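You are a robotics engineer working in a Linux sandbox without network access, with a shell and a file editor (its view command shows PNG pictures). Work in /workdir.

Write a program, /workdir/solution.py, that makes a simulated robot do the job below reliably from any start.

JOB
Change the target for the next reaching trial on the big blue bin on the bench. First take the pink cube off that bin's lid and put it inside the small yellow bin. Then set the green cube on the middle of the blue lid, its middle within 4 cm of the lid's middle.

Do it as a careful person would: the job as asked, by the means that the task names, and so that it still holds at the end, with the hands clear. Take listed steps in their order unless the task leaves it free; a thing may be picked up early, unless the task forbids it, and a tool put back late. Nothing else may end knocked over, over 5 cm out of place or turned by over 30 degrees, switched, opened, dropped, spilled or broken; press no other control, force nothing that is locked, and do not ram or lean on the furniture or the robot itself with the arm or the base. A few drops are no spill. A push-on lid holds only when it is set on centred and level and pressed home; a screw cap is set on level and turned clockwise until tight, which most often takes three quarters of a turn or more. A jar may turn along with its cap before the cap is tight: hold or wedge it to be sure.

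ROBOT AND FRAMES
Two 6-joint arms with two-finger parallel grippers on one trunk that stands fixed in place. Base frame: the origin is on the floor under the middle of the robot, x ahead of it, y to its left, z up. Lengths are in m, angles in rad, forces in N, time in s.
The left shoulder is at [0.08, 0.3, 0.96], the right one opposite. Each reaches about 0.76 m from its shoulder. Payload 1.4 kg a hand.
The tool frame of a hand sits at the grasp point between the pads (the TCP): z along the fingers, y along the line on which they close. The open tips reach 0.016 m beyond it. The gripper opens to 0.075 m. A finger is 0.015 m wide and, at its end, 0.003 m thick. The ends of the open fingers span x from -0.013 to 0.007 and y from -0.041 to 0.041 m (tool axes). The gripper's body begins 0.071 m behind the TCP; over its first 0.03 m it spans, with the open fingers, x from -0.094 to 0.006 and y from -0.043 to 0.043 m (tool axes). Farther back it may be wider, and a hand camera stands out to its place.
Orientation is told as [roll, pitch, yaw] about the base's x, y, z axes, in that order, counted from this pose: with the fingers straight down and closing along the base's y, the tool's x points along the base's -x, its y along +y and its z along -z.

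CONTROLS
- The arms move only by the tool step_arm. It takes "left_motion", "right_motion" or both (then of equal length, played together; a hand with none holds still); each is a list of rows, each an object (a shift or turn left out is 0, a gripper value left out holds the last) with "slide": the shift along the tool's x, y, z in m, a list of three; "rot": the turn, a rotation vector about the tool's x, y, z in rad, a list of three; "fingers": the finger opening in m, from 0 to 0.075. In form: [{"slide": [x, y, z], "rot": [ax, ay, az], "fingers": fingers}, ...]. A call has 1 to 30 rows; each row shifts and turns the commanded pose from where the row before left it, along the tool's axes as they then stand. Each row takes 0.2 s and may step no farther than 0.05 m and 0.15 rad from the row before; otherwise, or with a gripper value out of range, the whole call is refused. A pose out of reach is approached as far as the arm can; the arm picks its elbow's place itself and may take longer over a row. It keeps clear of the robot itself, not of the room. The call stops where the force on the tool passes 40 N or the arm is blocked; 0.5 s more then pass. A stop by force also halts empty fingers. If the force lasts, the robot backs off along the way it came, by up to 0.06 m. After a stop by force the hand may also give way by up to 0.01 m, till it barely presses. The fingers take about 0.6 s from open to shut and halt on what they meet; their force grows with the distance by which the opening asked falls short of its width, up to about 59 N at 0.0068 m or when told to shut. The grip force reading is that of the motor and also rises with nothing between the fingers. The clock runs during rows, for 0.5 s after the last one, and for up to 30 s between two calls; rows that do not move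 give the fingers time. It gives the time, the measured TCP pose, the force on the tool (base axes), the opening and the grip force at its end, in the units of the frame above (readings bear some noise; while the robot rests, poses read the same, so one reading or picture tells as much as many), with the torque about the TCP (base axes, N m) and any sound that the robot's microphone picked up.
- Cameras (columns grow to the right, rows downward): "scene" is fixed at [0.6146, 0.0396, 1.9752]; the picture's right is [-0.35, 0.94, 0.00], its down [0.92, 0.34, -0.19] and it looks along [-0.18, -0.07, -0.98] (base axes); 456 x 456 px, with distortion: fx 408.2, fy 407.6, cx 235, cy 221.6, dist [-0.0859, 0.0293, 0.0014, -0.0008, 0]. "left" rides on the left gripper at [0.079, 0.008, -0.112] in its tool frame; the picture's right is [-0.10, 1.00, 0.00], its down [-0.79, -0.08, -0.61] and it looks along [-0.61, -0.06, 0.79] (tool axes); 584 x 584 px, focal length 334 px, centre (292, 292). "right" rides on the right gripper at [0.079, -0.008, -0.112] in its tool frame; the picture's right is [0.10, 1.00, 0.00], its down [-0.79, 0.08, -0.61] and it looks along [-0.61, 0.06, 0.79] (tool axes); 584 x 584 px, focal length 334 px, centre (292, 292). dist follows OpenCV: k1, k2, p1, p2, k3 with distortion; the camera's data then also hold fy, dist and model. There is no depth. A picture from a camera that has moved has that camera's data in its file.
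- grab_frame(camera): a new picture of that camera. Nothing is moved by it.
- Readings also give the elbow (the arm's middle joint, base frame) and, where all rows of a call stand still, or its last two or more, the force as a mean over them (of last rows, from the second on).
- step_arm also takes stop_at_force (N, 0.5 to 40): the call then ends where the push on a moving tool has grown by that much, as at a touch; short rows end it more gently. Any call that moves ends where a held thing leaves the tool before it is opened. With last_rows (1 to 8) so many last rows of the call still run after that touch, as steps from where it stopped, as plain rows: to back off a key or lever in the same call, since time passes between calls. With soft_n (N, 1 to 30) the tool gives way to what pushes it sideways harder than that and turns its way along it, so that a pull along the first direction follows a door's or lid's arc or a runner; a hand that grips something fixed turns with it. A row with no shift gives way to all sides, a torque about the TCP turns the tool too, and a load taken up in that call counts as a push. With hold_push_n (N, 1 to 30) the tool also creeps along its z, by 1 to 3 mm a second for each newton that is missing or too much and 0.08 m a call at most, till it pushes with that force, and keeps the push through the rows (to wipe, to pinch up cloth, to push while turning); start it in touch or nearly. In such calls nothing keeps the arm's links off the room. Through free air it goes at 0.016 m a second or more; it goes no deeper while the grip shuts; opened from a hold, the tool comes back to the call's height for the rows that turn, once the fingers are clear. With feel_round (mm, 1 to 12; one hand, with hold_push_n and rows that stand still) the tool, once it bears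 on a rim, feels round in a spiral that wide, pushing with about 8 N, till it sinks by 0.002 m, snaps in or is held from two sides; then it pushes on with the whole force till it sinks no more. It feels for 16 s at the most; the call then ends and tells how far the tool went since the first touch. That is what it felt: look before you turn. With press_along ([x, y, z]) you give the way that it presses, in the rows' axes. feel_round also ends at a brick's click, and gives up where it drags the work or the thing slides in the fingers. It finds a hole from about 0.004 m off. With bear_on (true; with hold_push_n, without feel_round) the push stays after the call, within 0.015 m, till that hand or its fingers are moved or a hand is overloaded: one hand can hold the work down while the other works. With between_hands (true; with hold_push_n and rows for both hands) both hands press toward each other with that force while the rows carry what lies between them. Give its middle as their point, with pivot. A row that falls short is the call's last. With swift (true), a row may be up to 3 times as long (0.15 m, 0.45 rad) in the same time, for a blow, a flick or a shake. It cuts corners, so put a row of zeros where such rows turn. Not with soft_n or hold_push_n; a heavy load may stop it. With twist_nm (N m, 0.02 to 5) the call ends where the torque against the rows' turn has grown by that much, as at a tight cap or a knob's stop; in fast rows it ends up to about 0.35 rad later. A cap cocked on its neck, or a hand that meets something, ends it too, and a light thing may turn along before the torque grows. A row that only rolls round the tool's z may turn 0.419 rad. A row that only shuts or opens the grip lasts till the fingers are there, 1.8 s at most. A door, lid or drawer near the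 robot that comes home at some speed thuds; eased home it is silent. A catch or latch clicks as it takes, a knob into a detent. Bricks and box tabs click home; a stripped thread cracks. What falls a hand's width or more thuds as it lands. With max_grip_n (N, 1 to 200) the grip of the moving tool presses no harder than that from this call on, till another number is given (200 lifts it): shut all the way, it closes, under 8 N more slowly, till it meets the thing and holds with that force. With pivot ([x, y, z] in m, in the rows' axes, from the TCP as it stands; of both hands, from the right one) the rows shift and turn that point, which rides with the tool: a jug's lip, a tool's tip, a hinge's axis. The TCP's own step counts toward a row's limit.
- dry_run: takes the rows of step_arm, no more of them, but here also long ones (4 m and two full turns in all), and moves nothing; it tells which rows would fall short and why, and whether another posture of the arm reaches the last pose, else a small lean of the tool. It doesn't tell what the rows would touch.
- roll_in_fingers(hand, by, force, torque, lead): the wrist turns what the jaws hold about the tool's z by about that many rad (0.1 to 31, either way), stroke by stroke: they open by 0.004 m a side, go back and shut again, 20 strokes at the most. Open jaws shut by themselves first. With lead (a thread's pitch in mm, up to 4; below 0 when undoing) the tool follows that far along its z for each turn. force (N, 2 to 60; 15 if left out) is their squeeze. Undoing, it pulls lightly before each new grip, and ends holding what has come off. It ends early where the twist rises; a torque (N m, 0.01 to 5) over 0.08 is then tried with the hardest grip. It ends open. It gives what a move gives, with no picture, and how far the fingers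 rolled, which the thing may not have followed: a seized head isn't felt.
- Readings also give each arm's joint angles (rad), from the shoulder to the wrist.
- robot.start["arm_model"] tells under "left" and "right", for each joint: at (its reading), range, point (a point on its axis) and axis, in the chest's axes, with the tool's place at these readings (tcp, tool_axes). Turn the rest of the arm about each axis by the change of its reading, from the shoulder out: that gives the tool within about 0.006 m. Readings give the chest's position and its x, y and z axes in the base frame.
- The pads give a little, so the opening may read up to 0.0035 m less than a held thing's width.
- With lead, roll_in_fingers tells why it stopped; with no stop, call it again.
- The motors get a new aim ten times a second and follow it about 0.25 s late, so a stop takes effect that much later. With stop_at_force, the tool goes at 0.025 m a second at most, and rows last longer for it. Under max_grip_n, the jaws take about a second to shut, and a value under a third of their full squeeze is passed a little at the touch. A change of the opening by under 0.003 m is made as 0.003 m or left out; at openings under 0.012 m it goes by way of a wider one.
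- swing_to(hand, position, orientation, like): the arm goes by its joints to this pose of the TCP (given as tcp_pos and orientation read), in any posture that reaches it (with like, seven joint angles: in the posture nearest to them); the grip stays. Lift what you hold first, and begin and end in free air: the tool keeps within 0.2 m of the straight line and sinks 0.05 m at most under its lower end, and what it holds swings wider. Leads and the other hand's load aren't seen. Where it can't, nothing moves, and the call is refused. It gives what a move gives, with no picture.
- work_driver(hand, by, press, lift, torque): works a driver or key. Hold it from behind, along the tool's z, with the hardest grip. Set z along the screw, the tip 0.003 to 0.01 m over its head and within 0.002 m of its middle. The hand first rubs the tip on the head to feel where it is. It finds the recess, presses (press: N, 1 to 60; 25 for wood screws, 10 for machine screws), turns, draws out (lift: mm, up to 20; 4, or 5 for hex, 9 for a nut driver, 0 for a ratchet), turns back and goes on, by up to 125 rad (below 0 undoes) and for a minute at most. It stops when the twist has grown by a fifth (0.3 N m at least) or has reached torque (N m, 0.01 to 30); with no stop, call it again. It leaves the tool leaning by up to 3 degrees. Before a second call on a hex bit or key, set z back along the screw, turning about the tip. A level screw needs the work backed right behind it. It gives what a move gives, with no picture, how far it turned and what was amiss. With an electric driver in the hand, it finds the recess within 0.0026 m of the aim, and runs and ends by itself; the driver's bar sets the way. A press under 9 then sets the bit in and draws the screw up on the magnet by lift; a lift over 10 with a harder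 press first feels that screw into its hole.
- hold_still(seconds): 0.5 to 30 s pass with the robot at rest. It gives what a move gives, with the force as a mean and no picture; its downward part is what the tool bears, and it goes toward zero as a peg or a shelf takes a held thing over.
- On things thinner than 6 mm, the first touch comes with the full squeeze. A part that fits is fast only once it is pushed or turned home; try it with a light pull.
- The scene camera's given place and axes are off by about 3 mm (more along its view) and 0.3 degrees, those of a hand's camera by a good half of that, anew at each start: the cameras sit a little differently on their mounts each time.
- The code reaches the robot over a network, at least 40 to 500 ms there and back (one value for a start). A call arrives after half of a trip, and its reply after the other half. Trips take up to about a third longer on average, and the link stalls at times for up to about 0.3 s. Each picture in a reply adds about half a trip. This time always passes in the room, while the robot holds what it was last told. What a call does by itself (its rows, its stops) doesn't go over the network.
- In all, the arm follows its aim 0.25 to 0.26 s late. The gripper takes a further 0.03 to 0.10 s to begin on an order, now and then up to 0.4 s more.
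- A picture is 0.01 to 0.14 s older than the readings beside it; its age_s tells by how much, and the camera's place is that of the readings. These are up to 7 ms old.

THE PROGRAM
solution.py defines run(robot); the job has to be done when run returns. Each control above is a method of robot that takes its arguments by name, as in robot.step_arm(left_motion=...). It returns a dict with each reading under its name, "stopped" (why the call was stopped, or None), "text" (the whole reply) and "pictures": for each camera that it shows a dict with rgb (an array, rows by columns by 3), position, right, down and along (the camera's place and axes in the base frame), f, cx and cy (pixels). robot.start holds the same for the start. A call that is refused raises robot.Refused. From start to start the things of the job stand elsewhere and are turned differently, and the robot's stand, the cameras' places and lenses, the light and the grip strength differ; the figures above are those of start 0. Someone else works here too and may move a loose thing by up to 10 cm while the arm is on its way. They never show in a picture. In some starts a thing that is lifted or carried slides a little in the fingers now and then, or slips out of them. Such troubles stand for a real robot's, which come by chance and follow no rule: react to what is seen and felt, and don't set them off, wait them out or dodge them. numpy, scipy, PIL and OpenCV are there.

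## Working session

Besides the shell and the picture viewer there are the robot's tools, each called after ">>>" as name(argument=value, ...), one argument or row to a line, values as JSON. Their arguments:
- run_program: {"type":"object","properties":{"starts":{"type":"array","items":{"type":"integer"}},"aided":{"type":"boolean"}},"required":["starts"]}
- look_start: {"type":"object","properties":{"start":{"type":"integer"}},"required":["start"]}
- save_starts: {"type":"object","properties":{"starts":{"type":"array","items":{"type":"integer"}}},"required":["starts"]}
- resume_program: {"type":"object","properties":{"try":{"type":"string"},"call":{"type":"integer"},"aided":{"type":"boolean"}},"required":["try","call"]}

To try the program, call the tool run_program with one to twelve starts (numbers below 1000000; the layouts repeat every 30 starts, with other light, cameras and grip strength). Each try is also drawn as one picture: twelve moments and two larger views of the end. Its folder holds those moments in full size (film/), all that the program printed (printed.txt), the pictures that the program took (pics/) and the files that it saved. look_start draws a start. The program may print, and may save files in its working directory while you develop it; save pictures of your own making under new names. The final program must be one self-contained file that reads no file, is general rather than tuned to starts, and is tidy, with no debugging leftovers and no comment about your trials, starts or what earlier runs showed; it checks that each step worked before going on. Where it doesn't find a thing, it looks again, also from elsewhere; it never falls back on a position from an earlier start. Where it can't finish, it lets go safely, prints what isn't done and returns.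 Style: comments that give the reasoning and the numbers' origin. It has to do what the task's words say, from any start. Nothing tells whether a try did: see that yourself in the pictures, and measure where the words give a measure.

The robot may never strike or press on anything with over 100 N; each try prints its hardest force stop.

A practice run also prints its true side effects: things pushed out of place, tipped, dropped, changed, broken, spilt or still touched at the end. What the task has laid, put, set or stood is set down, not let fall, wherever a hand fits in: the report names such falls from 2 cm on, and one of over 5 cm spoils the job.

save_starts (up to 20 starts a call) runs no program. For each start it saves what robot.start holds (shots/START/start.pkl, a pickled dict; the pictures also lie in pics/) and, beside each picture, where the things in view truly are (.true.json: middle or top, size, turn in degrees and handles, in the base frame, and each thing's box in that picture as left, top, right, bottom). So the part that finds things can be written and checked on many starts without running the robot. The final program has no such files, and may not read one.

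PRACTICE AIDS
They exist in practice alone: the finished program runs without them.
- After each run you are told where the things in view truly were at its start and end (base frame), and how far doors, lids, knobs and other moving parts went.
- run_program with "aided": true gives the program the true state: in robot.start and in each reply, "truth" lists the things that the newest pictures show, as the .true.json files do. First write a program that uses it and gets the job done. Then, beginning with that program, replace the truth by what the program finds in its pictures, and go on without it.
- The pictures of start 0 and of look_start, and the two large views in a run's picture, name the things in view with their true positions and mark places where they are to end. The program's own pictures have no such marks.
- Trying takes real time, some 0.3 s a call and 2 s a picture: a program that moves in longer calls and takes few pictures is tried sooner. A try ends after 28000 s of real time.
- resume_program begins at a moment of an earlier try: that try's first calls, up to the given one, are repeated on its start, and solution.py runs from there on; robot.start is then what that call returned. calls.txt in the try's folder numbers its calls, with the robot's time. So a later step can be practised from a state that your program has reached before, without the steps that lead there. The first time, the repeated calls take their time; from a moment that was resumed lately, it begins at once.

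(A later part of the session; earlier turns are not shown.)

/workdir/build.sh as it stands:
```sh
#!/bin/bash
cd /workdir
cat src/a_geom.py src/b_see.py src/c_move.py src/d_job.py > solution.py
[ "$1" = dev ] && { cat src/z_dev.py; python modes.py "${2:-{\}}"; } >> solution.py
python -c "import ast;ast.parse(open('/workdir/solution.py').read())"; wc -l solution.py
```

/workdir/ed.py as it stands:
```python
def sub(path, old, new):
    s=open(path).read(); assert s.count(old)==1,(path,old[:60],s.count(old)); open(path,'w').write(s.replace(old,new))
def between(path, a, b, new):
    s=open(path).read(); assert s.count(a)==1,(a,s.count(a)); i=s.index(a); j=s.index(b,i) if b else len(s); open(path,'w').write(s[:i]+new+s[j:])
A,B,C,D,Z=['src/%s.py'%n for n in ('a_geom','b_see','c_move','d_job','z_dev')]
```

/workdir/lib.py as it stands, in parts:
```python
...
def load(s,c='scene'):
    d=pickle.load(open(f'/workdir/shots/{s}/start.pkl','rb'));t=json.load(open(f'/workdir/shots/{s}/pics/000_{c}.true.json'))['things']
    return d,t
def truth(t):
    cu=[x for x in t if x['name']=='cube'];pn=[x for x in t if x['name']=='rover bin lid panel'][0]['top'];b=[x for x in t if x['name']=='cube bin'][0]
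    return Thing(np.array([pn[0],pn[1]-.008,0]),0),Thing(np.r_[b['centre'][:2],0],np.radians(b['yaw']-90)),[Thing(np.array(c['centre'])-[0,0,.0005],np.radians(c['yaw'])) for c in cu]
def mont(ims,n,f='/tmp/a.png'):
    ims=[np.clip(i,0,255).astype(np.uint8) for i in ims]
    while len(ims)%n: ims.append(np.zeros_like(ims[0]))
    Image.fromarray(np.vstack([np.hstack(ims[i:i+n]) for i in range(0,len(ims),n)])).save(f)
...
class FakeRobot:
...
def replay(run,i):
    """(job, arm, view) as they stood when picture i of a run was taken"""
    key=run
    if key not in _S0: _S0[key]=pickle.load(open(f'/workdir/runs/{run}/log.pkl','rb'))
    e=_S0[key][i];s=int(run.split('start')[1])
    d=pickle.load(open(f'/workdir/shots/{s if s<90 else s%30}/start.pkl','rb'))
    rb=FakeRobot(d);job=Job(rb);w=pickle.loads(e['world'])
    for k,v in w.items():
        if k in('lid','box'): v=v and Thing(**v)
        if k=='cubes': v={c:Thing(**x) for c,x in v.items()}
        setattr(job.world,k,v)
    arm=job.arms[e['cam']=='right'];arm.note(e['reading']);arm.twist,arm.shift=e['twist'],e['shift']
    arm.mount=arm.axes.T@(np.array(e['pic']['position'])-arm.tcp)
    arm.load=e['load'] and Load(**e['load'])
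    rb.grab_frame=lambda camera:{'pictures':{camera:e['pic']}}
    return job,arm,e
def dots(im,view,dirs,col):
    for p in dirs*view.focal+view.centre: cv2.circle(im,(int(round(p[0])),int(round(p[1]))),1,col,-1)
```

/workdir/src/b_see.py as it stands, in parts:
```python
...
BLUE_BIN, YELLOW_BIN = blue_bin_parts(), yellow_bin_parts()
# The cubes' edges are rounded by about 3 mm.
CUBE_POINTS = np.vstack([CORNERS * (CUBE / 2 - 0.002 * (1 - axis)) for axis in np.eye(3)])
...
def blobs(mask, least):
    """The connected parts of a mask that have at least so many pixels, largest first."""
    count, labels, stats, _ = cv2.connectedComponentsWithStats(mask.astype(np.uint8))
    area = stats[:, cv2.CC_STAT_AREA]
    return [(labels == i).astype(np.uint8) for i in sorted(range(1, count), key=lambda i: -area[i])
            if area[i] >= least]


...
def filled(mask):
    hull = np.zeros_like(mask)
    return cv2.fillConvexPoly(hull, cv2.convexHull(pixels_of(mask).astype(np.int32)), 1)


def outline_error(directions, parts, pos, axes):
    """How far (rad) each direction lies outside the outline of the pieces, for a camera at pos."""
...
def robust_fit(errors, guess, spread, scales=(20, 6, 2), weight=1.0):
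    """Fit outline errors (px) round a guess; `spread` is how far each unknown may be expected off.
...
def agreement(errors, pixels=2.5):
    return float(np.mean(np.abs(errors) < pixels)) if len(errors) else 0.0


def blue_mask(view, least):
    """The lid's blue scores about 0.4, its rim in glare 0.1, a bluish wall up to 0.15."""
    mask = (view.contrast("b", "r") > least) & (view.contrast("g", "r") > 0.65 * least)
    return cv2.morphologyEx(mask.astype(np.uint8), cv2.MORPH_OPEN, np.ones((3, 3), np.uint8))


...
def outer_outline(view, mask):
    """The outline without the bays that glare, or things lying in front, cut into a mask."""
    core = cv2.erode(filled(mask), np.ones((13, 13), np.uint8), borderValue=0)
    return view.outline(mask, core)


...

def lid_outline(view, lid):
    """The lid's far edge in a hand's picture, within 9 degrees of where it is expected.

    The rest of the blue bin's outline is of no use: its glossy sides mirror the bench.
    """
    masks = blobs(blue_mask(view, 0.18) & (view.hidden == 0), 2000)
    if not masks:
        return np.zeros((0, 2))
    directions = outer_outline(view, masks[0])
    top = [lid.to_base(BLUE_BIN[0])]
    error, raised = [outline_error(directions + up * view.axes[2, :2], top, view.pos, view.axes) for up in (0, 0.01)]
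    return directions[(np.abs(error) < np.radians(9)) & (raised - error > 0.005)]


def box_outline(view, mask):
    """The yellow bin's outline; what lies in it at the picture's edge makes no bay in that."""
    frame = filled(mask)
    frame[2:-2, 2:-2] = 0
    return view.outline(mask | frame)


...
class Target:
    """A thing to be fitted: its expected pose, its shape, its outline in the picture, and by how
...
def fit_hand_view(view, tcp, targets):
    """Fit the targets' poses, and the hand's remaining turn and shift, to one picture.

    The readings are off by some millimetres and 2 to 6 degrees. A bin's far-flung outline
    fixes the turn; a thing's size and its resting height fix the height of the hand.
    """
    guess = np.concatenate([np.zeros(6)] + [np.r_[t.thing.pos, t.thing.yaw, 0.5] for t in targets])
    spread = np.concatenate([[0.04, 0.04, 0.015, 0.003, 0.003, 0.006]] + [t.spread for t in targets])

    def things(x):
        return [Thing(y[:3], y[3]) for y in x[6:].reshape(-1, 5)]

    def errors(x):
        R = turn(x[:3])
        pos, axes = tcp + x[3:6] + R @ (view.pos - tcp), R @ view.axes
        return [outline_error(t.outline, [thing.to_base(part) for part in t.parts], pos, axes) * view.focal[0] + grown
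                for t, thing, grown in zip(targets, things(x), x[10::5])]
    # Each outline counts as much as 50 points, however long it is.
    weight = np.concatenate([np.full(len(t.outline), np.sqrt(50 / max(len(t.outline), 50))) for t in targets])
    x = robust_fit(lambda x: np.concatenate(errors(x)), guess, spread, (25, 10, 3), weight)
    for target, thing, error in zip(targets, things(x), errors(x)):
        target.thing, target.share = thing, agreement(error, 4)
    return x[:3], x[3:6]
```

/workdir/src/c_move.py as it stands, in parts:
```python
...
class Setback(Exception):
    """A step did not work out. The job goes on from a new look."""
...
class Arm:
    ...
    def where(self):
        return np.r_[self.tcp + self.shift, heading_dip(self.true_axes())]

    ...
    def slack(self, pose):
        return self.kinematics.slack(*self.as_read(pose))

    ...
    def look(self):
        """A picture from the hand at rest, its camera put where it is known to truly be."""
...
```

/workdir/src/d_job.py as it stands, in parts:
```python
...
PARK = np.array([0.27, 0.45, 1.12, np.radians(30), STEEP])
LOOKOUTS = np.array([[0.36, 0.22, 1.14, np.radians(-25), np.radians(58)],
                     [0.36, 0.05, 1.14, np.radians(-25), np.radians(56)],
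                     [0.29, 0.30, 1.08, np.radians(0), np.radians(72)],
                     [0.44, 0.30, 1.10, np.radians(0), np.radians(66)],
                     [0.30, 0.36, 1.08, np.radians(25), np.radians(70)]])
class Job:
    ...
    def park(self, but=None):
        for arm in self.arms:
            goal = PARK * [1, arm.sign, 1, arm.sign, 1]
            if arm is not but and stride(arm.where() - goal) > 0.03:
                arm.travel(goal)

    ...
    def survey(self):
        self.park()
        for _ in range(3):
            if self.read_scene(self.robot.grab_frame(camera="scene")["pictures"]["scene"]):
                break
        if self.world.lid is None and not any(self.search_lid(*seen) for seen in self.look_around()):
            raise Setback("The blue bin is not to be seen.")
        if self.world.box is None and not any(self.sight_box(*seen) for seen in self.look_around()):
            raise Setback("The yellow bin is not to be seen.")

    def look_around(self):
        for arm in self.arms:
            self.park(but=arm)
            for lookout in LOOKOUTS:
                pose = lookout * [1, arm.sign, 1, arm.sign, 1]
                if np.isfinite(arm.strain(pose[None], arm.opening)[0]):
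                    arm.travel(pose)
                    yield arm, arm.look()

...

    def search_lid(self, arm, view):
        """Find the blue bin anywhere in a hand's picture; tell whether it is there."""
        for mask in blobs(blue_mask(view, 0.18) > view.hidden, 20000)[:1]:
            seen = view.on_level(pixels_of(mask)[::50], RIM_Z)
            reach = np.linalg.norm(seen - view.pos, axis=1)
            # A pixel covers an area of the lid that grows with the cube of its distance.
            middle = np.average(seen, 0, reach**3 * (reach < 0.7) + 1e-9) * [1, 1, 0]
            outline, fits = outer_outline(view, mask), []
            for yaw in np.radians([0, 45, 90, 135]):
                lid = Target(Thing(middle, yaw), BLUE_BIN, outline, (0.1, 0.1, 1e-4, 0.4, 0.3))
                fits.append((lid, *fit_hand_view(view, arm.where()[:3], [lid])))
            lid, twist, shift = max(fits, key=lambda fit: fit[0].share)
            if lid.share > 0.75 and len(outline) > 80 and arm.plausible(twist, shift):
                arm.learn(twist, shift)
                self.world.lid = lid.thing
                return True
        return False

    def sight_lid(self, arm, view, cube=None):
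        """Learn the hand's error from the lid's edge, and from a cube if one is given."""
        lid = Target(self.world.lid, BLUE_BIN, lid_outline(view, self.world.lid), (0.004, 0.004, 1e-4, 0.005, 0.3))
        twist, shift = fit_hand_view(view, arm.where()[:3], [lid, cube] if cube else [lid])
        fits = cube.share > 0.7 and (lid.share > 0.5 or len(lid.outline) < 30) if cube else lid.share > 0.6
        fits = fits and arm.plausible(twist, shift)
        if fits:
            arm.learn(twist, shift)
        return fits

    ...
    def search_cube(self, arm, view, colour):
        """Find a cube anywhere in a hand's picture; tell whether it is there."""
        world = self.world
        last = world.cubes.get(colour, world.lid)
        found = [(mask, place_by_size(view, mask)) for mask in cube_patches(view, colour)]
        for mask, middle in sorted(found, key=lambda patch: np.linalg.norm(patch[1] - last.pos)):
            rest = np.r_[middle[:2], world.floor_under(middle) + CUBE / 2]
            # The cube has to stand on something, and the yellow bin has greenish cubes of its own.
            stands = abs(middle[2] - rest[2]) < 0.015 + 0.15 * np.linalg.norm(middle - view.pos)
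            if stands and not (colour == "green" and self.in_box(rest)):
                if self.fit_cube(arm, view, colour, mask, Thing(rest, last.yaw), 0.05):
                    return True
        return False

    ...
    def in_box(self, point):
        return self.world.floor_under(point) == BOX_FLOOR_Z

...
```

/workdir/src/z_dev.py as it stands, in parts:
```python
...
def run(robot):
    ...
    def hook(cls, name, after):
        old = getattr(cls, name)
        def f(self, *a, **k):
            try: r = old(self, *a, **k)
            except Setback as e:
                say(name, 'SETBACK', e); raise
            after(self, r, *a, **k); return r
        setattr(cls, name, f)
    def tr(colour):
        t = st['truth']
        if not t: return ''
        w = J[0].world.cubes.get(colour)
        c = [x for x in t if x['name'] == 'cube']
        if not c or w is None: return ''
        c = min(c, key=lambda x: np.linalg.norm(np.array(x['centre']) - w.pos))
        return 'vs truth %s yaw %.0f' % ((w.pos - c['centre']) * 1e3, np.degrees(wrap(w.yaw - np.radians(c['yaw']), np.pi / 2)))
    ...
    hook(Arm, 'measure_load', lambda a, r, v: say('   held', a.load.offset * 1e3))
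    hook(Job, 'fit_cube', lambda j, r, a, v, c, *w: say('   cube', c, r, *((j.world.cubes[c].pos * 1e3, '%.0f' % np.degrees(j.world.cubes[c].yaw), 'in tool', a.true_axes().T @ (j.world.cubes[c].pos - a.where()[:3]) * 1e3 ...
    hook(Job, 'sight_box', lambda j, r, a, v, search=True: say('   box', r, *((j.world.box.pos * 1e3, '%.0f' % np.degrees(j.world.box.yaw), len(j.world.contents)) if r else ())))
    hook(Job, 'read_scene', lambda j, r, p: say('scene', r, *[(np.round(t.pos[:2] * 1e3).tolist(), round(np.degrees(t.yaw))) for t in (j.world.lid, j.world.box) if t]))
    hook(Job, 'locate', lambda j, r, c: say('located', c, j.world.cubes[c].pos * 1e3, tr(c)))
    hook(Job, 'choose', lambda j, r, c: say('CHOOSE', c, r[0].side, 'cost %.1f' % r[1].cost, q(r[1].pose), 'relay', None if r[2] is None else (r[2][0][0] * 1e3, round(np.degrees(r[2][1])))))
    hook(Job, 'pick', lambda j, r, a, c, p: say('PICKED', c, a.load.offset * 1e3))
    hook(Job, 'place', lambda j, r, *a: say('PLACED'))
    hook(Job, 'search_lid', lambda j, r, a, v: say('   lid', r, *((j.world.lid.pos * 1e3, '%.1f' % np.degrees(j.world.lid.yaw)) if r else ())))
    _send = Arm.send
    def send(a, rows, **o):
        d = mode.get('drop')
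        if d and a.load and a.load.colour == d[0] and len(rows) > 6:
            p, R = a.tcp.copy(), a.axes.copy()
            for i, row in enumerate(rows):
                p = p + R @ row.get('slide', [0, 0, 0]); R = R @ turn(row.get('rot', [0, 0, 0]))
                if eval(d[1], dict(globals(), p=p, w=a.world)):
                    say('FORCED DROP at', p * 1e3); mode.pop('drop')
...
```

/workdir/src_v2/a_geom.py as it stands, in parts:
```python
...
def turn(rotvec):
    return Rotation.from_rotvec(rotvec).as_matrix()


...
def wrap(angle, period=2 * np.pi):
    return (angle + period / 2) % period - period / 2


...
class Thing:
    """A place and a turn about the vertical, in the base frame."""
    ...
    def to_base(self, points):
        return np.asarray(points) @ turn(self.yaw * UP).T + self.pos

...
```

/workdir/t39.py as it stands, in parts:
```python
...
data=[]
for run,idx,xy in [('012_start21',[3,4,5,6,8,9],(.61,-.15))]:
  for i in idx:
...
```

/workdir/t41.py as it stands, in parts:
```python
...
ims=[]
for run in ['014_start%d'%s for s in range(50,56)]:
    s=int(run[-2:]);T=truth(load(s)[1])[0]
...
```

View /tmp/a.png

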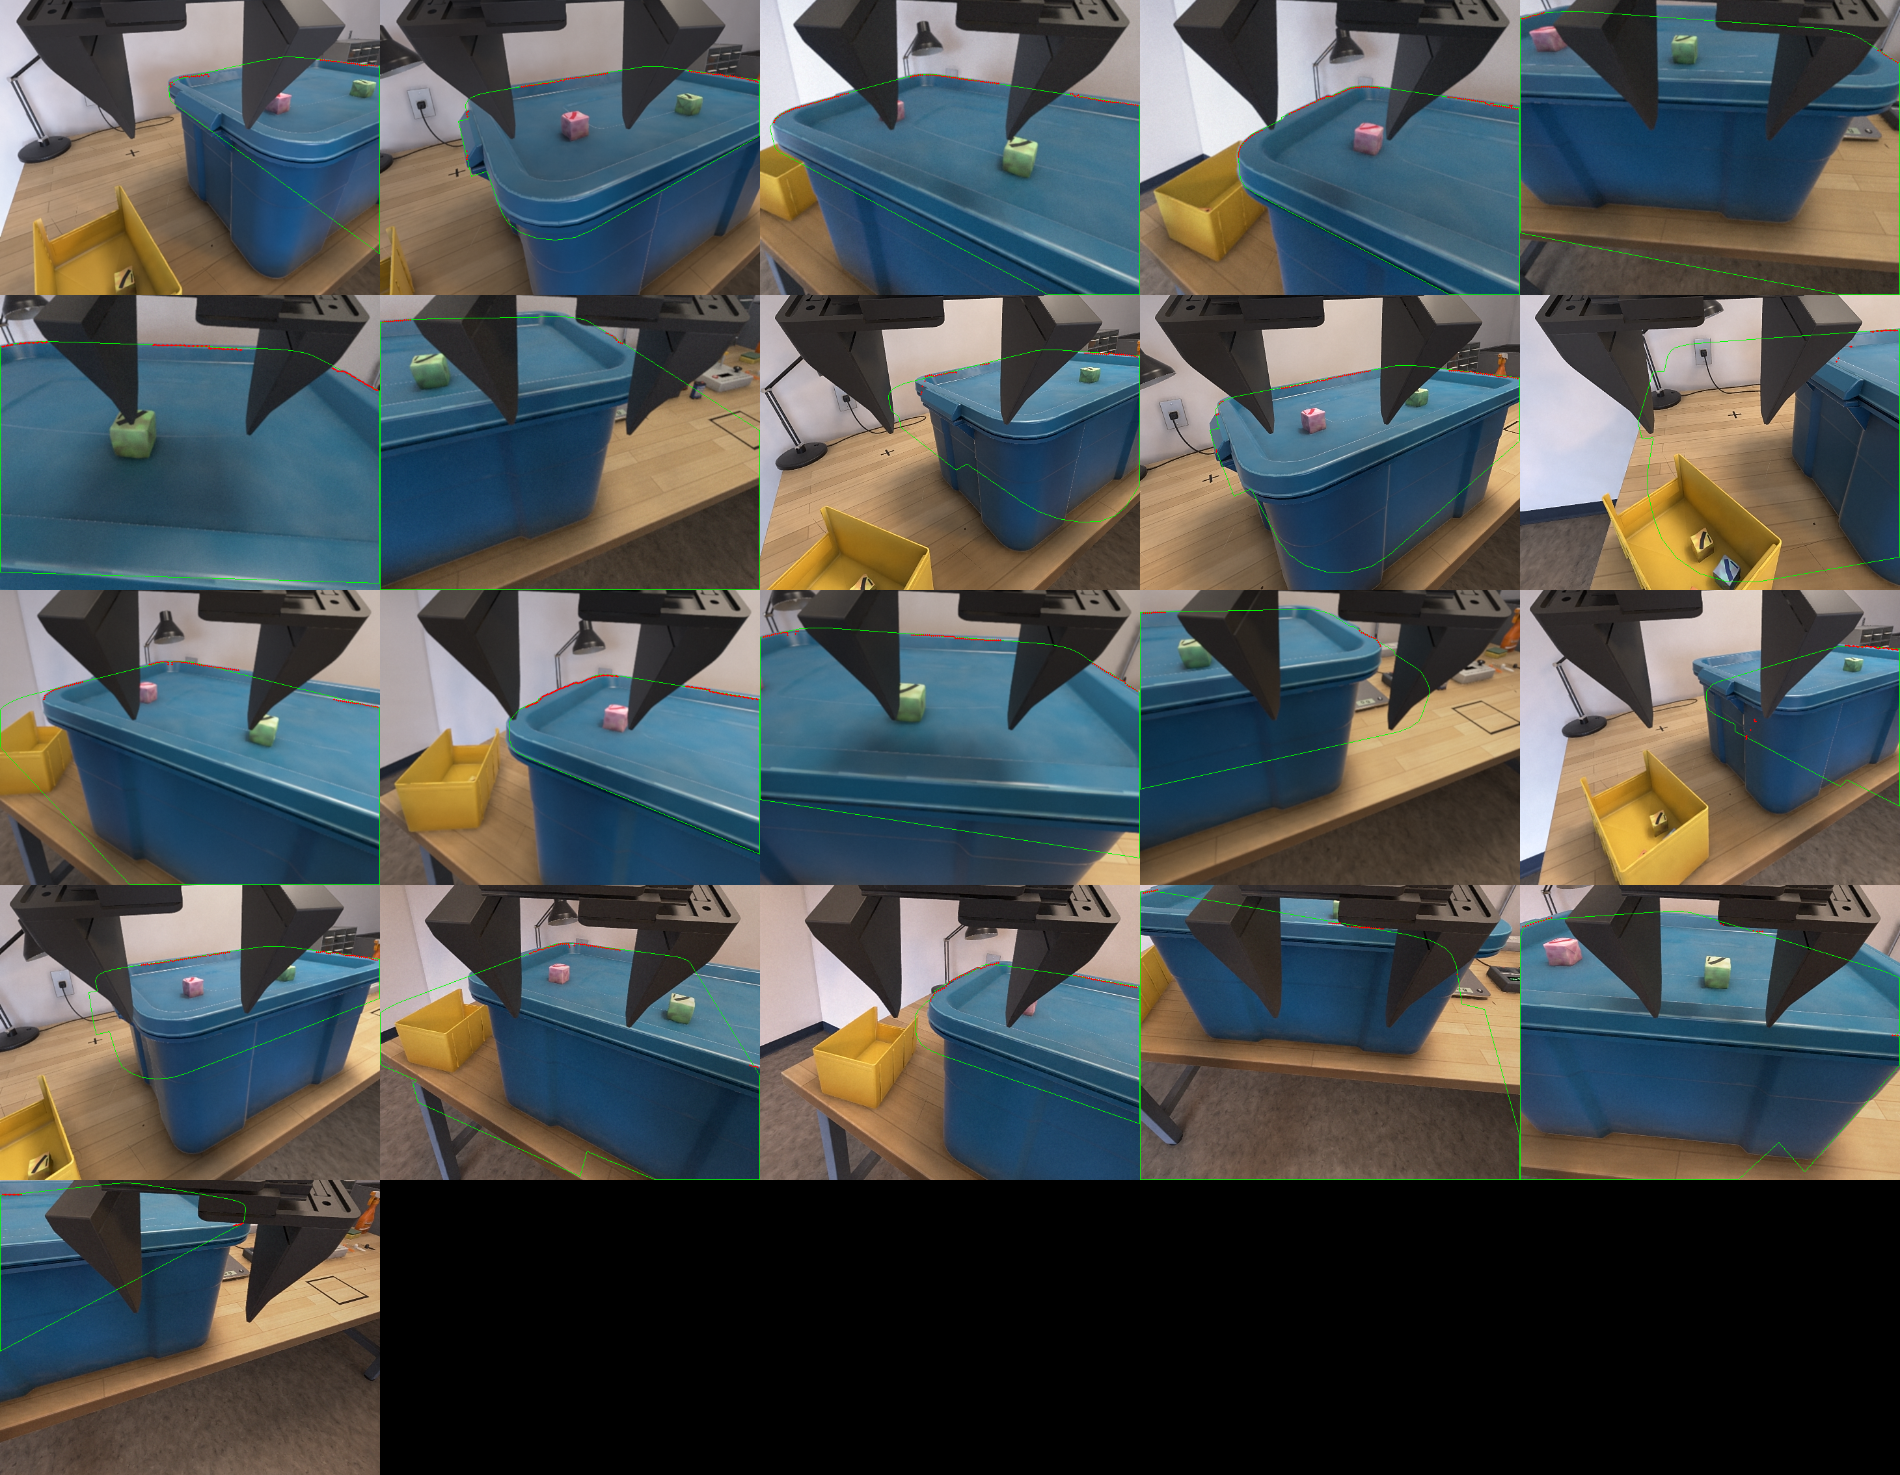

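```bash
cd /workdir && cat > t42.py <<'E'
from lib import *
def upper_border(view):
    parts=blobs(blue_mask(view,0.18)>view.hidden,2000)
    if not parts: return np.zeros((0,2))
    mask=parts[0];d=outer_outline(view,mask)
    dn=d*view.axes[2,2]-view.axes[2,:2];dn/=np.linalg.norm(dn,axis=1,keepdims=True)
    def at(m,px):
        px=np.clip(np.round(px).astype(int),0,583);return m[px[:,1],px[:,0]]>0
    px=d*view.focal+view.centre
    return d[at(mask,px+6*dn)&~at(filled(mask),px-8*dn)]
def fit_lid(views):
    seen=[(v,o) for v in views for o in [upper_border(v)] if len(o)>20]
    def errors(x):
        parts=[Thing(np.r_[x[:2],0],x[2]).to_base(p) for p in BLUE_BIN[:2]]
        return np.concatenate([outline_error(o[::2],parts,v.pos,turn(t)@v.axes)*v.focal[0] for (v,o),t in zip(seen,x[3:].reshape(-1,3))])
    mid=np.mean([v.pos+0.4*v.axes@np.r_[o.mean(0),1] for v,o in seen],0)[:2]
    fits=[robust_fit(errors,np.r_[mid,yaw,np.zeros(3*len(seen))],np.r_[.2,.2,.5,[.04,.04,.015]*len(seen)],(40,12,4)) for yaw in (0,np.pi/2)]
    x=max(fits,key=lambda x:agreement(errors(x),4))
    return Thing(np.r_[x[:2],0],wrap(x[2],np.pi)),[round(agreement(errors(x),4),2) for x in fits],mid,len(seen)
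for run in ['014_start%d'%s for s in range(50,56)]+['012_start21']:
    s=int(run[-2:]);T=truth(load(s)[1])[0]
    L=pickle.load(open(f'runs/{run}/log.pkl','rb'))
    views=[]
    for i in (range(10) if s>40 else range(3,9)):
        job,arm,e=replay(run,i);views.append(arm.look())
    t=time.time();lid,sh,mid,n=fit_lid(views)
    print(s,n,(lid.pos-T.pos)[:2]*1e3,'%.1f'%np.degrees(lid.yaw),sh,(mid-T.pos[:2])*1e3,'%.1fs'%(time.time()-t))
E
python t42.py
```

```text
50 7 [-0.8 -7.5] 0.1 [0.99, 0.99] [39.  30.5] 2.1s
51 7 [-12.9  -4.4] -9.4 [0.94, 0.95] [18.3 16.5] 2.7s
52 6 [-1.1 -5.8] -3.1 [0.97, 0.95] [38.6 50. ] 1.4s
53 8 [ 6.6 -3.5] -2.2 [0.87, 0.77] [40.1 65.8] 2.2s
54 7 [ -8.4 -12. ] -2.7 [0.9, 0.91] [11.7 50.6] 2.6s
55 9 [-48.  38.] -6.9 [0.73, 0.68] [-54.7 111.9] 2.2s
21 5 [-9.3 -5.9] 2.0 [0.88, 0.73] [-49.9 115.4] 1.3s
```

```bash
cd /workdir && python - <<'E'
from lib import *
d,t=load(50);job=Job(FakeRobot(d));a=job.arms[0]
for x,y,h in [(.30,.10,-30),(.34,.10,-30),(.30,.25,-5),(.34,.25,-5)]:
  print(x,y,h)
  for z in (1.2,1.24,1.28,1.32):
    P=np.array([[x,y,z,np.radians(h),np.radians(dp)] for dp in (36,40,44,48,52)])
    print('  ',z,a.slack(P)*1e3)
E
```

```text
0.3 0.1 -30
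   1.2 [43.2 32.6 21.7 10.3 -1.9]
   1.24 [ 24.2  11.2  -3.7 -31.7 -36.5]
   1.28 [ -9.  -24.1 -29.1 -38.  -50.4]
   1.32 [-36.4 -50.2 -63.6 -76.3 -88.5]
0.34 0.1 -30
   1.2 [47.4 35.9 23.8 10.8 -4.2]
   1.24 [ 27.   12.2  -7.8 -25.4 -30.4]
   1.28 [-12.3 -19.6 -33.7 -47.4 -60.5]
   1.32 [-43.2 -57.7 -71.6 -85.  -97.9]
0.3 0.25 -5
   1.2 [33.7 24.6 15.5  6.3 -3.2]
   1.24 [ 17.1   6.4  -4.7 -17.  -31.9]
   1.28 [ -6.7 -26.2 -41.1 -45.6 -50.2]
   1.32 [-32.6 -37.4 -49.1 -60.6 -71.4]
0.34 0.25 -5
   1.2 [40.8 30.8 20.7 10.3 -0.5]
   1.24 [ 23.   11.2  -1.7 -17.  -40.9]
   1.28 [ -3.7 -28.6 -33.5 -38.3 -43. ]
   1.32 [-29.6 -43.  -55.9 -68.2 -80. ]
```

```bash
cd /workdir && python - <<'E'
from ed import *
sub(D,'''LOOKOUTS = np.array([[0.36, 0.22, 1.14, np.radians(-25), np.radians(58)],
                     [0.36, 0.05, 1.14, np.radians(-25), np.radians(56)],
''','''LOOKOUTS = np.array([[0.33, 0.24, 1.22, np.radians(-5), np.radians(40)],
                     [0.34, 0.08, 1.22, np.radians(-30), np.radians(40)],
''')
E
./build.sh dev "{s:dict(tour=1) for s in range(44,60)}"
```

```text
1411 solution.py
```

>>> run_program(
  starts=[51,53,55,57,58,59],
  aided=true,
)

```text
start 51: the program ran to its end; ended at 48 s after 22 calls; force stops 0; side effects: none; picture: runs/015_start51/film.png
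truly, at the start (base frame, m): cube middle [0.55, 0.02, 1.054], turned 0.0 degrees; cube bin middle [0.552, 0.284, 0.822], turned 84.0 degrees; cube middle [0.52, -0.2, 1.054], turned 0.0 degrees; rover bin lid panel top [0.61, -0.142, 1.035], turned 0.0 degrees; cube middle [0.489, 0.26, 0.779], turned -176.0 degrees; cube middle [0.495, 0.32, 0.779], turned -165.0 degrees; cube middle [0.549, 0.254, 0.779], turned 162.0 degrees
truly, at the end (base frame, m): cube middle [0.55, 0.02, 1.054], turned 0.0 degrees; cube bin middle [0.552, 0.284, 0.822], turned 84.0 degrees; cube middle [0.52, -0.2, 1.054], turned 0.0 degrees; rover bin lid panel top [0.61, -0.142, 1.035], turned 0.0 degrees; rover bin lid middle [0.61, -0.15, 1.049], turned 0.0 degrees; rover bin middle [0.61, -0.15, 0.91], turned 0.0 degrees; cube middle [0.495, 0.32, 0.779], turned -165.0 degrees

start 53: the program ran to its end; ended at 46 s after 22 calls; force stops 0; side effects: none; picture: runs/015_start53/film.png
truly, at the start (base frame, m): cube middle [0.5, -0.03, 1.054], turned 0.0 degrees; cube bin middle [0.488, 0.245, 0.822], turned 89.0 degrees; cube middle [0.47, -0.25, 1.054], turned 0.0 degrees; rover bin lid panel top [0.56, -0.192, 1.035], turned 0.0 degrees; cube middle [0.428, 0.276, 0.779], turned -160.0 degrees; cube middle [0.428, 0.216, 0.779], turned -171.0 degrees; cube middle [0.488, 0.215, 0.779], turned 167.0 degrees; rover bin lid middle [0.56, -0.2, 1.049], turned 0.0 degrees; rover bin middle [0.56, -0.2, 0.91], turned 0.0 degrees
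truly, at the end (base frame, m): cube middle [0.5, -0.03, 1.054], turned 0.0 degrees; cube bin middle [0.488, 0.245, 0.822], turned 89.0 degrees; cube middle [0.47, -0.25, 1.054], turned 0.0 degrees; rover bin lid panel top [0.56, -0.192, 1.035], turned 0.0 degrees; rover bin lid middle [0.56, -0.2, 1.049], turned 0.0 degrees; rover bin middle [0.56, -0.2, 0.91], turned 0.0 degrees; cube middle [0.428, 0.276, 0.779], turned -160.0 degrees; cube middle [0.428, 0.216, 0.779], turned -171.0 degrees

start 55: the program ran to its end; ended at 45 s after 22 calls; force stops 0; side effects: none; picture: runs/015_start55/film.png
truly, at the start (base frame, m): cube middle [0.6, -0.08, 1.054], turned 0.0 degrees; cube bin middle [0.592, 0.262, 0.822], turned 104.0 degrees; cube middle [0.57, -0.3, 1.054], turned 0.0 degrees; rover bin lid panel top [0.66, -0.242, 1.035], turned 0.0 degrees; cube middle [0.527, 0.277, 0.779], turned -145.0 degrees; cube middle [0.541, 0.218, 0.779], turned -156.0 degrees; cube middle [0.599, 0.233, 0.779], turned -178.0 degrees; rover bin middle [0.66, -0.25, 0.91], turned 0.0 degrees; rover bin lid middle [0.66, -0.25, 1.049], turned 0.0 degrees
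truly, at the end (base frame, m): cube middle [0.6, -0.08, 1.054], turned 0.0 degrees; cube bin middle [0.592, 0.262, 0.822], turned 104.0 degrees; cube middle [0.57, -0.3, 1.054], turned 0.0 degrees; rover bin lid panel top [0.66, -0.242, 1.035], turned 0.0 degrees; rover bin lid middle [0.66, -0.25, 1.049], turned 0.0 degrees; rover bin middle [0.66, -0.25, 0.91], turned 0.0 degrees

start 57: the program ran to its end; ended at 54 s after 22 calls; force stops 0; side effects: none; picture: runs/015_start57/film.png
truly, at the start (base frame, m): cube middle [0.6, -0.03, 1.054], turned 0.0 degrees; cube bin middle [0.601, 0.285, 0.822], turned 110.0 degrees; cube middle [0.57, -0.25, 1.054], turned 0.0 degrees; rover bin lid panel top [0.66, -0.192, 1.035], turned 0.0 degrees; cube middle [0.534, 0.293, 0.779], turned -139.0 degrees; cube middle [0.555, 0.237, 0.779], turned -150.0 degrees; cube middle [0.611, 0.257, 0.779], turned -172.0 degrees; rover bin middle [0.66, -0.2, 0.91], turned 0.0 degrees; rover bin lid middle [0.66, -0.2, 1.049], turned 0.0 degrees
truly, at the end (base frame, m): cube middle [0.6, -0.03, 1.054], turned 0.0 degrees; cube bin middle [0.601, 0.285, 0.822], turned 110.0 degrees; cube middle [0.57, -0.25, 1.054], turned 0.0 degrees; rover bin lid panel top [0.66, -0.192, 1.035], turned 0.0 degrees; rover bin lid middle [0.66, -0.2, 1.049], turned 0.0 degrees; rover bin middle [0.66, -0.2, 0.91], turned 0.0 degrees

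start 58: the program ran to its end; ended at 48 s after 22 calls; force stops 0; side effects: none; picture: runs/015_start58/film.png
truly, at the start (base frame, m): cube middle [0.55, -0.03, 1.054], turned 0.0 degrees; cube bin middle [0.528, 0.276, 0.822], turned 117.0 degrees; cube middle [0.52, -0.25, 1.054], turned 0.0 degrees; rover bin lid panel top [0.61, -0.192, 1.035], turned 0.0 degrees; cube middle [0.461, 0.275, 0.779], turned -132.0 degrees; cube middle [0.488, 0.222, 0.779], turned -143.0 degrees; cube middle [0.542, 0.249, 0.779], turned -165.0 degrees
truly, at the end (base frame, m): cube middle [0.55, -0.03, 1.054], turned 0.0 degrees; cube bin middle [0.528, 0.276, 0.822], turned 117.0 degrees; cube middle [0.52, -0.25, 1.054], turned 0.0 degrees; rover bin lid panel top [0.61, -0.192, 1.035], turned 0.0 degrees; rover bin lid middle [0.61, -0.2, 1.049], turned 0.0 degrees; rover bin middle [0.61, -0.2, 0.91], turned 0.0 degrees; cube middle [0.461, 0.275, 0.779], turned -132.0 degrees

start 59: the program ran to its end; ended at 49 s after 22 calls; force stops 0; side effects: none; picture: runs/015_start59/film.png
truly, at the start (base frame, m): cube middle [0.55, 0.02, 1.054], turned 0.0 degrees; cube bin middle [0.538, 0.342, 0.822], turned 87.0 degrees; cube middle [0.52, -0.2, 1.054], turned 0.0 degrees; rover bin lid panel top [0.61, -0.142, 1.035], turned 0.0 degrees; cube middle [0.477, 0.315, 0.779], turned -173.0 degrees; cube middle [0.479, 0.375, 0.779], turned -162.0 degrees; cube middle [0.537, 0.312, 0.779], turned 165.0 degrees
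truly, at the end (base frame, m): cube middle [0.55, 0.02, 1.054], turned 0.0 degrees; cube bin middle [0.538, 0.342, 0.822], turned 87.0 degrees; cube middle [0.52, -0.2, 1.054], turned 0.0 degrees; rover bin lid panel top [0.61, -0.142, 1.035], turned 0.0 degrees; rover bin lid middle [0.61, -0.15, 1.049], turned 0.0 degrees; cube middle [0.479, 0.375, 0.779], turned -162.0 degrees; cube middle [0.477, 0.315, 0.779], turned -173.0 degrees; rover bin middle [0.61, -0.15, 0.91], turned 0.0 degrees; cube middle [0.537, 0.312, 0.779], turned 165.0 degrees
```

```bash
cd /workdir && python - <<'E'
s=open('t42.py').read()
s=s[:s.index("for run in [")]+'''
ims=[]
for run in ['015_start%d'%s for s in (51,53,55,57,58,59)]:
    s=int(run[-2:]);T=truth(load(s)[1])[0]
    views=[]
    for i in range(10):
        job,arm,e=replay(run,i);views.append(arm.look())
    for sel in ([0,1,5,6],range(10)):
        t=time.time();lid,sh,mid,n=fit_lid([views[i] for i in sel])
        print(s,n,(lid.pos-T.pos)[:2]*1e3,'%.1f'%np.degrees(lid.yaw),sh,(mid-T.pos[:2])*1e3,'%.1fs'%(time.time()-t))
    if s in (51,55,57):
      for i in (0,1,5,6):
        v=views[i];im=v.rgb.astype(np.uint8).copy();dots(im,v,upper_border(v),(255,0,0));ims.append(cv2.resize(im[::-1,::-1][200:],(440,289)))
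mont(ims,4)
'''
open('t42.py','w').write(s)
E
python t42.py
```

```text
51 4 [ 2.8 -2.3] -1.8 [0.97, 0.98] [-33.9  79.4] 1.4s
51 6 [-23.    1.6] -6.0 [0.94, 0.95] [ 7.6 43.7] 2.5s
53 4 [-10.1   1.4] -4.0 [0.97, 0.97] [  2.5 107.9] 1.1s
53 8 [ 9.8 -0.8] -4.3 [0.91, 0.89] [34.1 55.5] 3.8s
55 4 [-6.7  6.8] -0.1 [0.98, 0.78] [-86.5 139.9] 0.9s
55 9 [14.8 17.6] -2.4 [0.82, 0.56] [-56.  111.6] 3.3s
57 4 [-5.6 -6.5] -0.4 [0.99, 0.98] [-85.3  97.5] 0.8s
57 7 [-4.2 -8. ] -3.4 [0.96, 0.98] [-57.4  41.6] 1.9s
58 4 [-3.3 -3.7] 2.6 [0.99, 0.75] [-40.  113.4] 0.7s
58 8 [-1.5 -8.2] 2.8 [0.98, 0.98] [-4.8 70.2] 3.6s
59 4 [6.  2.7] 1.3 [0.98, 0.98] [-38.3  76.9] 0.8s
59 8 [7.4 1.7] 1.8 [0.99, 0.33] [ 6.2 10.3] 1.9s
```

View /tmp/a.png

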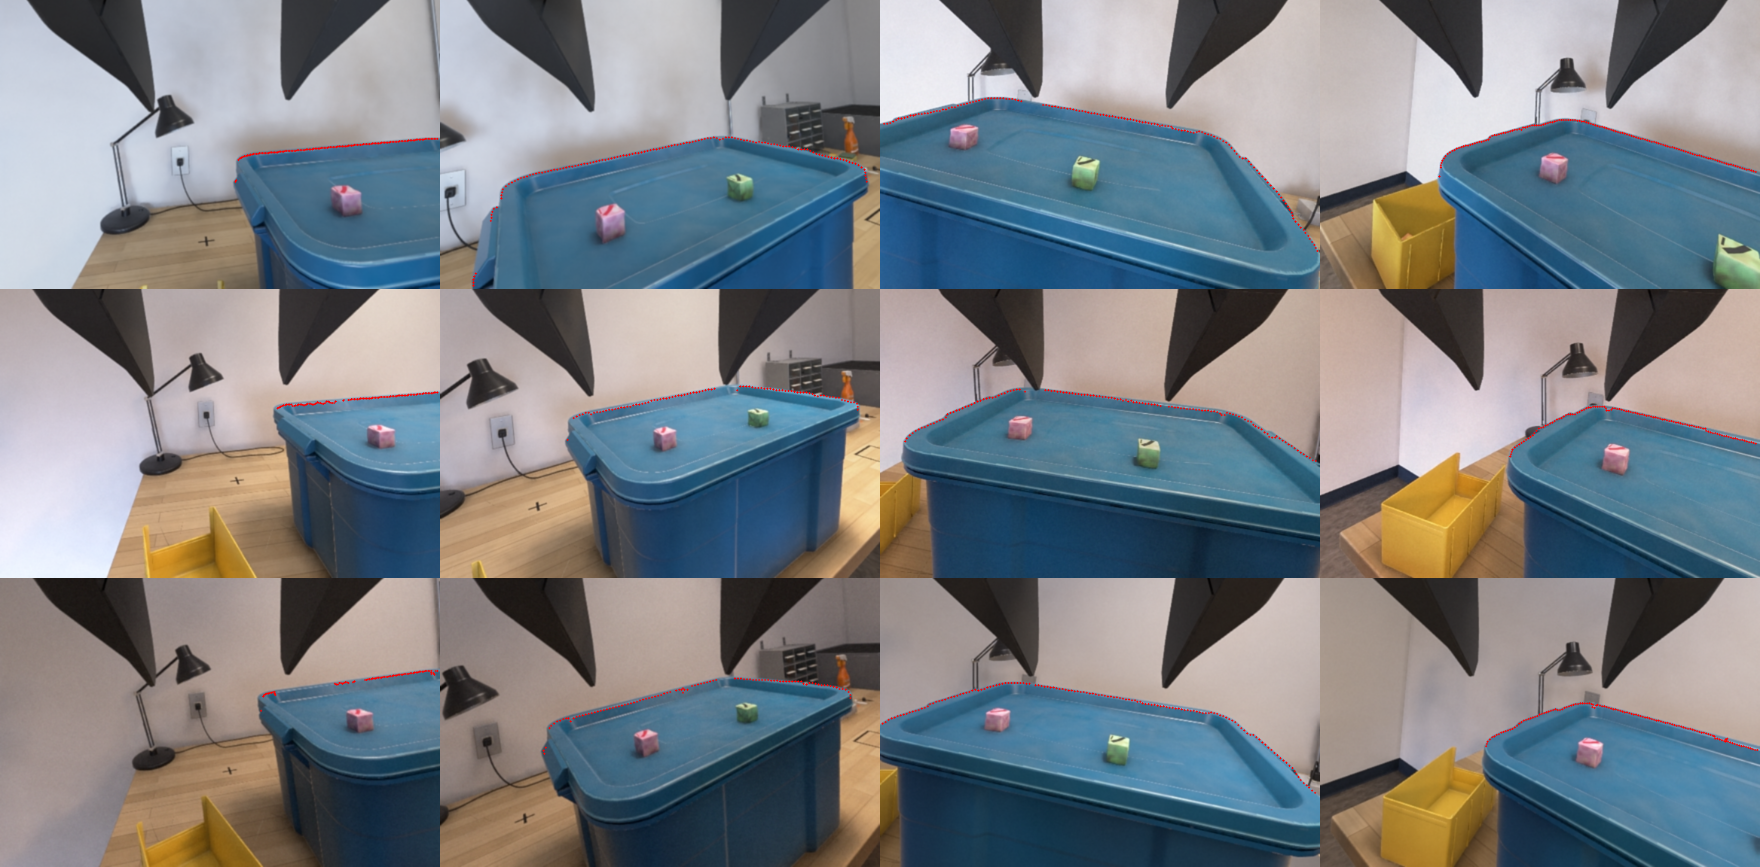

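```bash
cd /workdir && python - <<'E'
from ed import *
between(B,'def lid_outline(view, lid):','def box_outline(','''def upper_border(view):
    """The blue bin's upper border in a hand's picture: the lid's far edges.

    The rest of its outline is of no use, for its glossy sides mirror the bench.
    """
    masks = blobs(blue_mask(view, 0.18) > view.hidden, 2000)
    if not masks:
        return np.zeros((0, 2))
    directions = outer_outline(view, masks[0])
    down = directions * view.axes[2, 2] - view.axes[2, :2]
    down /= np.linalg.norm(down, axis=1, keepdims=True)

    def inside(mask, below):
        pixels = np.round(directions * view.focal + view.centre + below * down).astype(int)
        return mask[tuple(np.clip(pixels[:, ::-1], 0, np.array(mask.shape) - 1).T)] > 0
    return directions[inside(masks[0], 6) & ~inside(filled(masks[0]), -8)]


def lid_outline(view, lid):
    """The level stretches of that border, within 9 degrees of where the lid is expected."""
    directions, top = upper_border(view), [lid.to_base(BLUE_BIN[0])]
    error, raised = [outline_error(directions + up * view.axes[2, :2], top, view.pos, view.axes) for up in (0, 0.01)]
    return directions[(np.abs(error) < np.radians(9)) & (raised - error > 0.005)]


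def fit_lid(views):
    """The blue bin from several hand pictures, each turned by an error of its own; or None."""
    seen = [(view, border[::2]) for view in views for border in [upper_border(view)] if len(border) > 20]
    if len(seen) < 3:
        return None

    def errors(x):
        parts = [Thing(np.r_[x[:2], 0], x[2]).to_base(part) for part in BLUE_BIN[:2]]
        return np.concatenate([outline_error(border, parts, view.pos, turn(twist) @ view.axes) * view.focal[0]
                               for (view, border), twist in zip(seen, x[3:].reshape(-1, 3))])
    # What stands on the bench is about 0.4 m from the cameras.
    middle = np.mean([view.pos + 0.4 * view.axes @ np.r_[border.mean(0), 1] for view, border in seen], axis=0)
    spread = np.r_[0.2, 0.2, 0.5, TWIST_SPREAD * len(seen)]
    fits = [robust_fit(errors, np.r_[middle[:2], yaw, np.zeros(3 * len(seen))], spread, (40, 12, 4))
            for yaw in (0, np.pi / 2)]
    best = max(fits, key=lambda x: agreement(errors(x), 4))
    return Thing(np.r_[best[:2], 0], wrap(best[2])) if agreement(errors(best), 4) > 0.9 else None


''')
sub(B,"spread = np.concatenate([[0.04, 0.04, 0.015, 0.003, 0.003, 0.006]] + [t.spread for t in targets])",
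      "spread = np.concatenate([TWIST_SPREAD, SHIFT_SPREAD] + [t.spread for t in targets])")
sub(B,'''# The cubes' edges are rounded''','''# How far a hand may be turned (rad) and shifted (m) from its reading. It is mostly sag.
TWIST_SPREAD, SHIFT_SPREAD = [0.04, 0.04, 0.015], [0.003, 0.003, 0.006]
# The cubes' edges are rounded''')
between(D,'    def search_lid(self, arm, view):','    def sight_lid(','')
sub(D,'''        if self.world.lid is None and not any(self.search_lid(*seen) for seen in self.look_around()):
            raise Setback("The blue bin is not to be seen.")
''','''        self.world.lid = self.world.lid or fit_lid([view for _, view in self.look_around(LOOKOUTS[:2])])
        if self.world.lid is None:
            raise Setback("The blue bin is not to be seen.")
''')
sub(D,'''    def look_around(self):
        for arm in self.arms:
            self.park(but=arm)
            for lookout in LOOKOUTS:''','''    def look_around(self, lookouts=LOOKOUTS):
        for arm in self.arms:
            self.park(but=arm)
            for lookout in lookouts:''')
s=open(Z).read();s=s[:s.index("    hook(Job, 'search_lid'")]+s[s.index("    _send = Arm.send"):];open(Z,'w').write(s)
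E
cat > t43.py <<'E'
from lib import *
for run in ['015_start%d'%s for s in (51,53,55,57,58,59)]:
    s=int(run[-2:]);T,Bx,C=truth(load(s)[1])
    top=sorted([c for c in C if c.pos[2]>1],key=lambda c:-c.pos[1]);tr=dict(pink=top[0],green=top[1])
    for colour in tr:
        out=[]
        for i in range(10):
            job,arm,e=replay(run,i);job.world.lid=T;job.world.box=Bx;v=arm.look()
            if job.search_cube(arm,v,colour): out.append('%d:%s'%(i,np.round((job.world.cubes[colour].pos-tr[colour].pos)*1e3).astype(int)))
        print(s,colour,*out)
E
python t43.py; cat t34.py
```

```text
51 pink 1:[ 2 15  0] 5:[21  0  0] 6:[15  0  0]
51 green 1:[ 0 21  0] 5:[11 -3  0] 6:[ 6 -5  0] 9:[ 10 -15   0]
53 pink 0:[ 4 -2  0] 1:[ 9 -5  0] 5:[12  7  0] 6:[7 6 0] 9:[ 122 -926 -278]
53 green 1:[ 3 -6  0] 5:[1 3 0] 8:[ 0 -2  0]
55 pink 0:[ 10 -17   0] 1:[ 13 -11   0] 5:[4 7 0] 6:[10  8  0] 7:[-31  94   0] 8:[3 4 0]
55 green 1:[ 0 -8  0] 5:[15  5  0] 8:[8 1 0]
57 pink 0:[ 10 -17   0] 1:[ 12 -10   0] 5:[8 3 0] 6:[9 2 0] 8:[14  4  0]
57 green 1:[  3 -10   0] 5:[8 1 0] 7:[ 477 -814 -278] 8:[ 6 -1  0]
58 pink 0:[18 -2  0] 1:[ 16 -11   0] 2:[4 8 0] 5:[-6  4  0] 6:[4 7 0]
58 green 1:[ 10 -12   0] 5:[5 5 0] 8:[-11   4   0] 9:[ 3 17  0]
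59 pink 0:[14 -7  0] 1:[ 9 -5  0] 5:[-1  5  0] 6:[3 5 0] 7:[4 8 0]
59 green 1:[ 6 -9  0] 5:[10  6  0] 6:[16  1  0] 7:[ 427 -724 -278] 8:[5 4 0] 9:[23  6  0]
# offline: cube fits on logged pictures, prior = truth + nothing; compare with in-hand truth
from lib import *
ims=[];rows=[]
for run in sorted(glob.glob('runs/009_*')+glob.glob('runs/008_*')):
    run=run[5:]
    try: L=pickle.load(open(f'runs/{run}/log.pkl','rb'))
    except Exception: continue
    n=0
    for i,e in enumerate(L):
        if 'world' not in e or e.get('load') or n>=9: continue
        job,arm,e=replay(run,i);arm.shift=arm.shift*[0,0,1];ld=arm.load;v=View(e['pic']);w=job.world
        v.hidden=v.cover([p@arm.axes.T+arm.tcp for p in hand_parts(arm.opening)],9);v.correct(arm.tcp,arm.twist,arm.shift)
        cs=[t for t in e['truth'] if t['name']=='cube' and t['centre'][2]>1]
        if not cs: continue
        t=min(cs,key=lambda t:np.linalg.norm(t['centre']-arm.tcp));c=np.array(t['centre'])-[0,0,.0005]
        if np.linalg.norm(c-arm.tcp)>.13: continue
        col=min(w.cubes,key=lambda k:np.linalg.norm(w.cubes[k].pos-c));n+=1
        im=e['pic']['rgb'].copy()
        ms=list(cube_patches(v,col,v.cover([c+CORNERS*.04])))
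        if not ms: print(run,i,'no patch');continue
        m=ms[0];d=cube_outline(v,m);v.hidden|=dilate(m,5)
        res=[]
        for sp in (.004,.05):
            lid=Target(w.lid,BLUE_BIN,lid_outline(v,w.lid),(.004,.004,1e-4,.005,.3));cu=Target(Thing(c,np.radians(t['yaw'])),[CUBE_POINTS],d,(sp,sp,.001,.15,1.0))
            tw,sh=fit_hand_view(v,arm.where()[:3],[lid,cu])
            u=(c-v.pos)*[1,1,0];u/=np.linalg.norm(u);dl=cu.thing.pos-sh-c
            res+=[dl@u*1e3,np.cross(u,dl)[2]*1e3,(sh+arm.shift)[2]*1e3,np.degrees(cu.thing.yaw)-t['yaw'],cu.share*100,lid.share*100]
        rows.append(res)
        if min(res[4],res[5])<85 or abs(res[3])>12 or abs(res[6])>15: print(run[2:],i,col[0],'dist %.0f'%(np.linalg.norm(c-arm.tcp)*1e3),np.array(res),len(lid.outline))
        v.correct(arm.where()[:3],tw,sh);draw(im,v.cover([cu.thing.to_base(CUBE_POINTS)]),(0,255,0));dots(im,v,d,(255,255,0))
        x,y=np.clip(pixels_of(m).mean(0).astype(int),75,508);im=im[y-75:y+75,x-75:x+75][::-1,::-1].copy();cv2.putText(im,run[2]+run[9:]+' %d'%i,(3,12),0,.4,(255,255,255));ims.append(im)
rows=np.array(rows);print(len(rows),'mean',rows.mean(0),'\nsd',rows.std(0))
mont(ims,12)
```

```bash
cd /workdir && python - <<'E'
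from ed import *
sub(D,'''            # The cube has to stand on something, and the yellow bin has greenish cubes of its own.
            stands = abs(middle[2] - rest[2]) < 0.015 + 0.15 * np.linalg.norm(middle - view.pos)
            if stands and not (colour == "green" and self.in_box(rest)):
''','''            stands = abs(middle[2] - rest[2]) < 0.015 + 0.15 * np.linalg.norm(middle - view.pos)
            # The yellow bin has greenish cubes of its own, and far along the bench lie other things.
            foreign = colour == "green" and self.in_box(rest) or np.linalg.norm((rest - last.pos)[:2]) > 0.45
            if stands and not foreign:
''')
E
cat > t44.py <<'E'
from lib import *
import lib
new=lib.lid_outline
def old(view, lid):
    masks = blobs(blue_mask(view, 0.18) & (view.hidden == 0), 2000)
    if not masks: return np.zeros((0, 2))
    directions = outer_outline(view, masks[0])
    top = [lid.to_base(BLUE_BIN[0])]
    error, raised = [outline_error(directions + up * view.axes[2, :2], top, view.pos, view.axes) for up in (0, 0.01)]
    return directions[(np.abs(error) < np.radians(9)) & (raised - error > 0.005)]
R=[]
for run in sorted(glob.glob('runs/01[13]_*')):
    run=run[5:];L=pickle.load(open(f'runs/{run}/log.pkl','rb'))
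    for i,e in enumerate(L):
        if 'world' not in e or e['pic']['position'][1]>.12: continue
        job,arm,e=replay(run,i);v=arm.look();r=[]
        for f in (old,new):
            t=Target(job.world.lid,BLUE_BIN,f(v,job.world.lid),(.004,.004,1e-4,.005,.3));tw,sh=fit_hand_view(v,arm.where()[:3],[t]);r.append(np.r_[len(t.outline),t.share*100,np.degrees(tw),sh[2]*1e3])
        R.append(r)
        if np.abs(r[0]-r[1])[2:5].max()>1.2 or r[1][1]<60: print(run,i,r[0],r[1])
R=np.array(R);print(len(R),R.mean(0),np.abs(R[:,0]-R[:,1]).mean(0))
E
python t44.py
```

```text
011_start18 10 [0. 0. 0. 0. 0. 0.] [0. 0. 0. 0. 0. 0.]
011_start19 9 [0. 0. 0. 0. 0. 0.] [0. 0. 0. 0. 0. 0.]
011_start8 2 [0. 0. 0. 0. 0. 0.] [0. 0. 0. 0. 0. 0.]
011_start8 12 [0. 0. 0. 0. 0. 0.] [0. 0. 0. 0. 0. 0.]
013_start33 16 [0. 0. 0. 0. 0. 0.] [0. 0. 0. 0. 0. 0.]
013_start36 4 [20.  35.   3.1 -3.   0.1 11.4] [20.  35.   3.1 -3.   0.1 11.4]
013_start43 2 [0. 0. 0. 0. 0. 0.] [0. 0. 0. 0. 0. 0.]
013_start43 4 [25.  32.   1.7  0.2  0.   5.4] [15.  33.3  1.9 -0.5 -0.   6.6]
013_start43 15 [0. 0. 0. 0. 0. 0.] [0. 0. 0. 0. 0. 0.]
234 [[129.2  91.7  -0.2   0.    0.1   0.8]
 [121.4  93.3  -0.1   0.    0.1   0.8]] [7.9 1.7 0.  0.  0.  0.2]
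```

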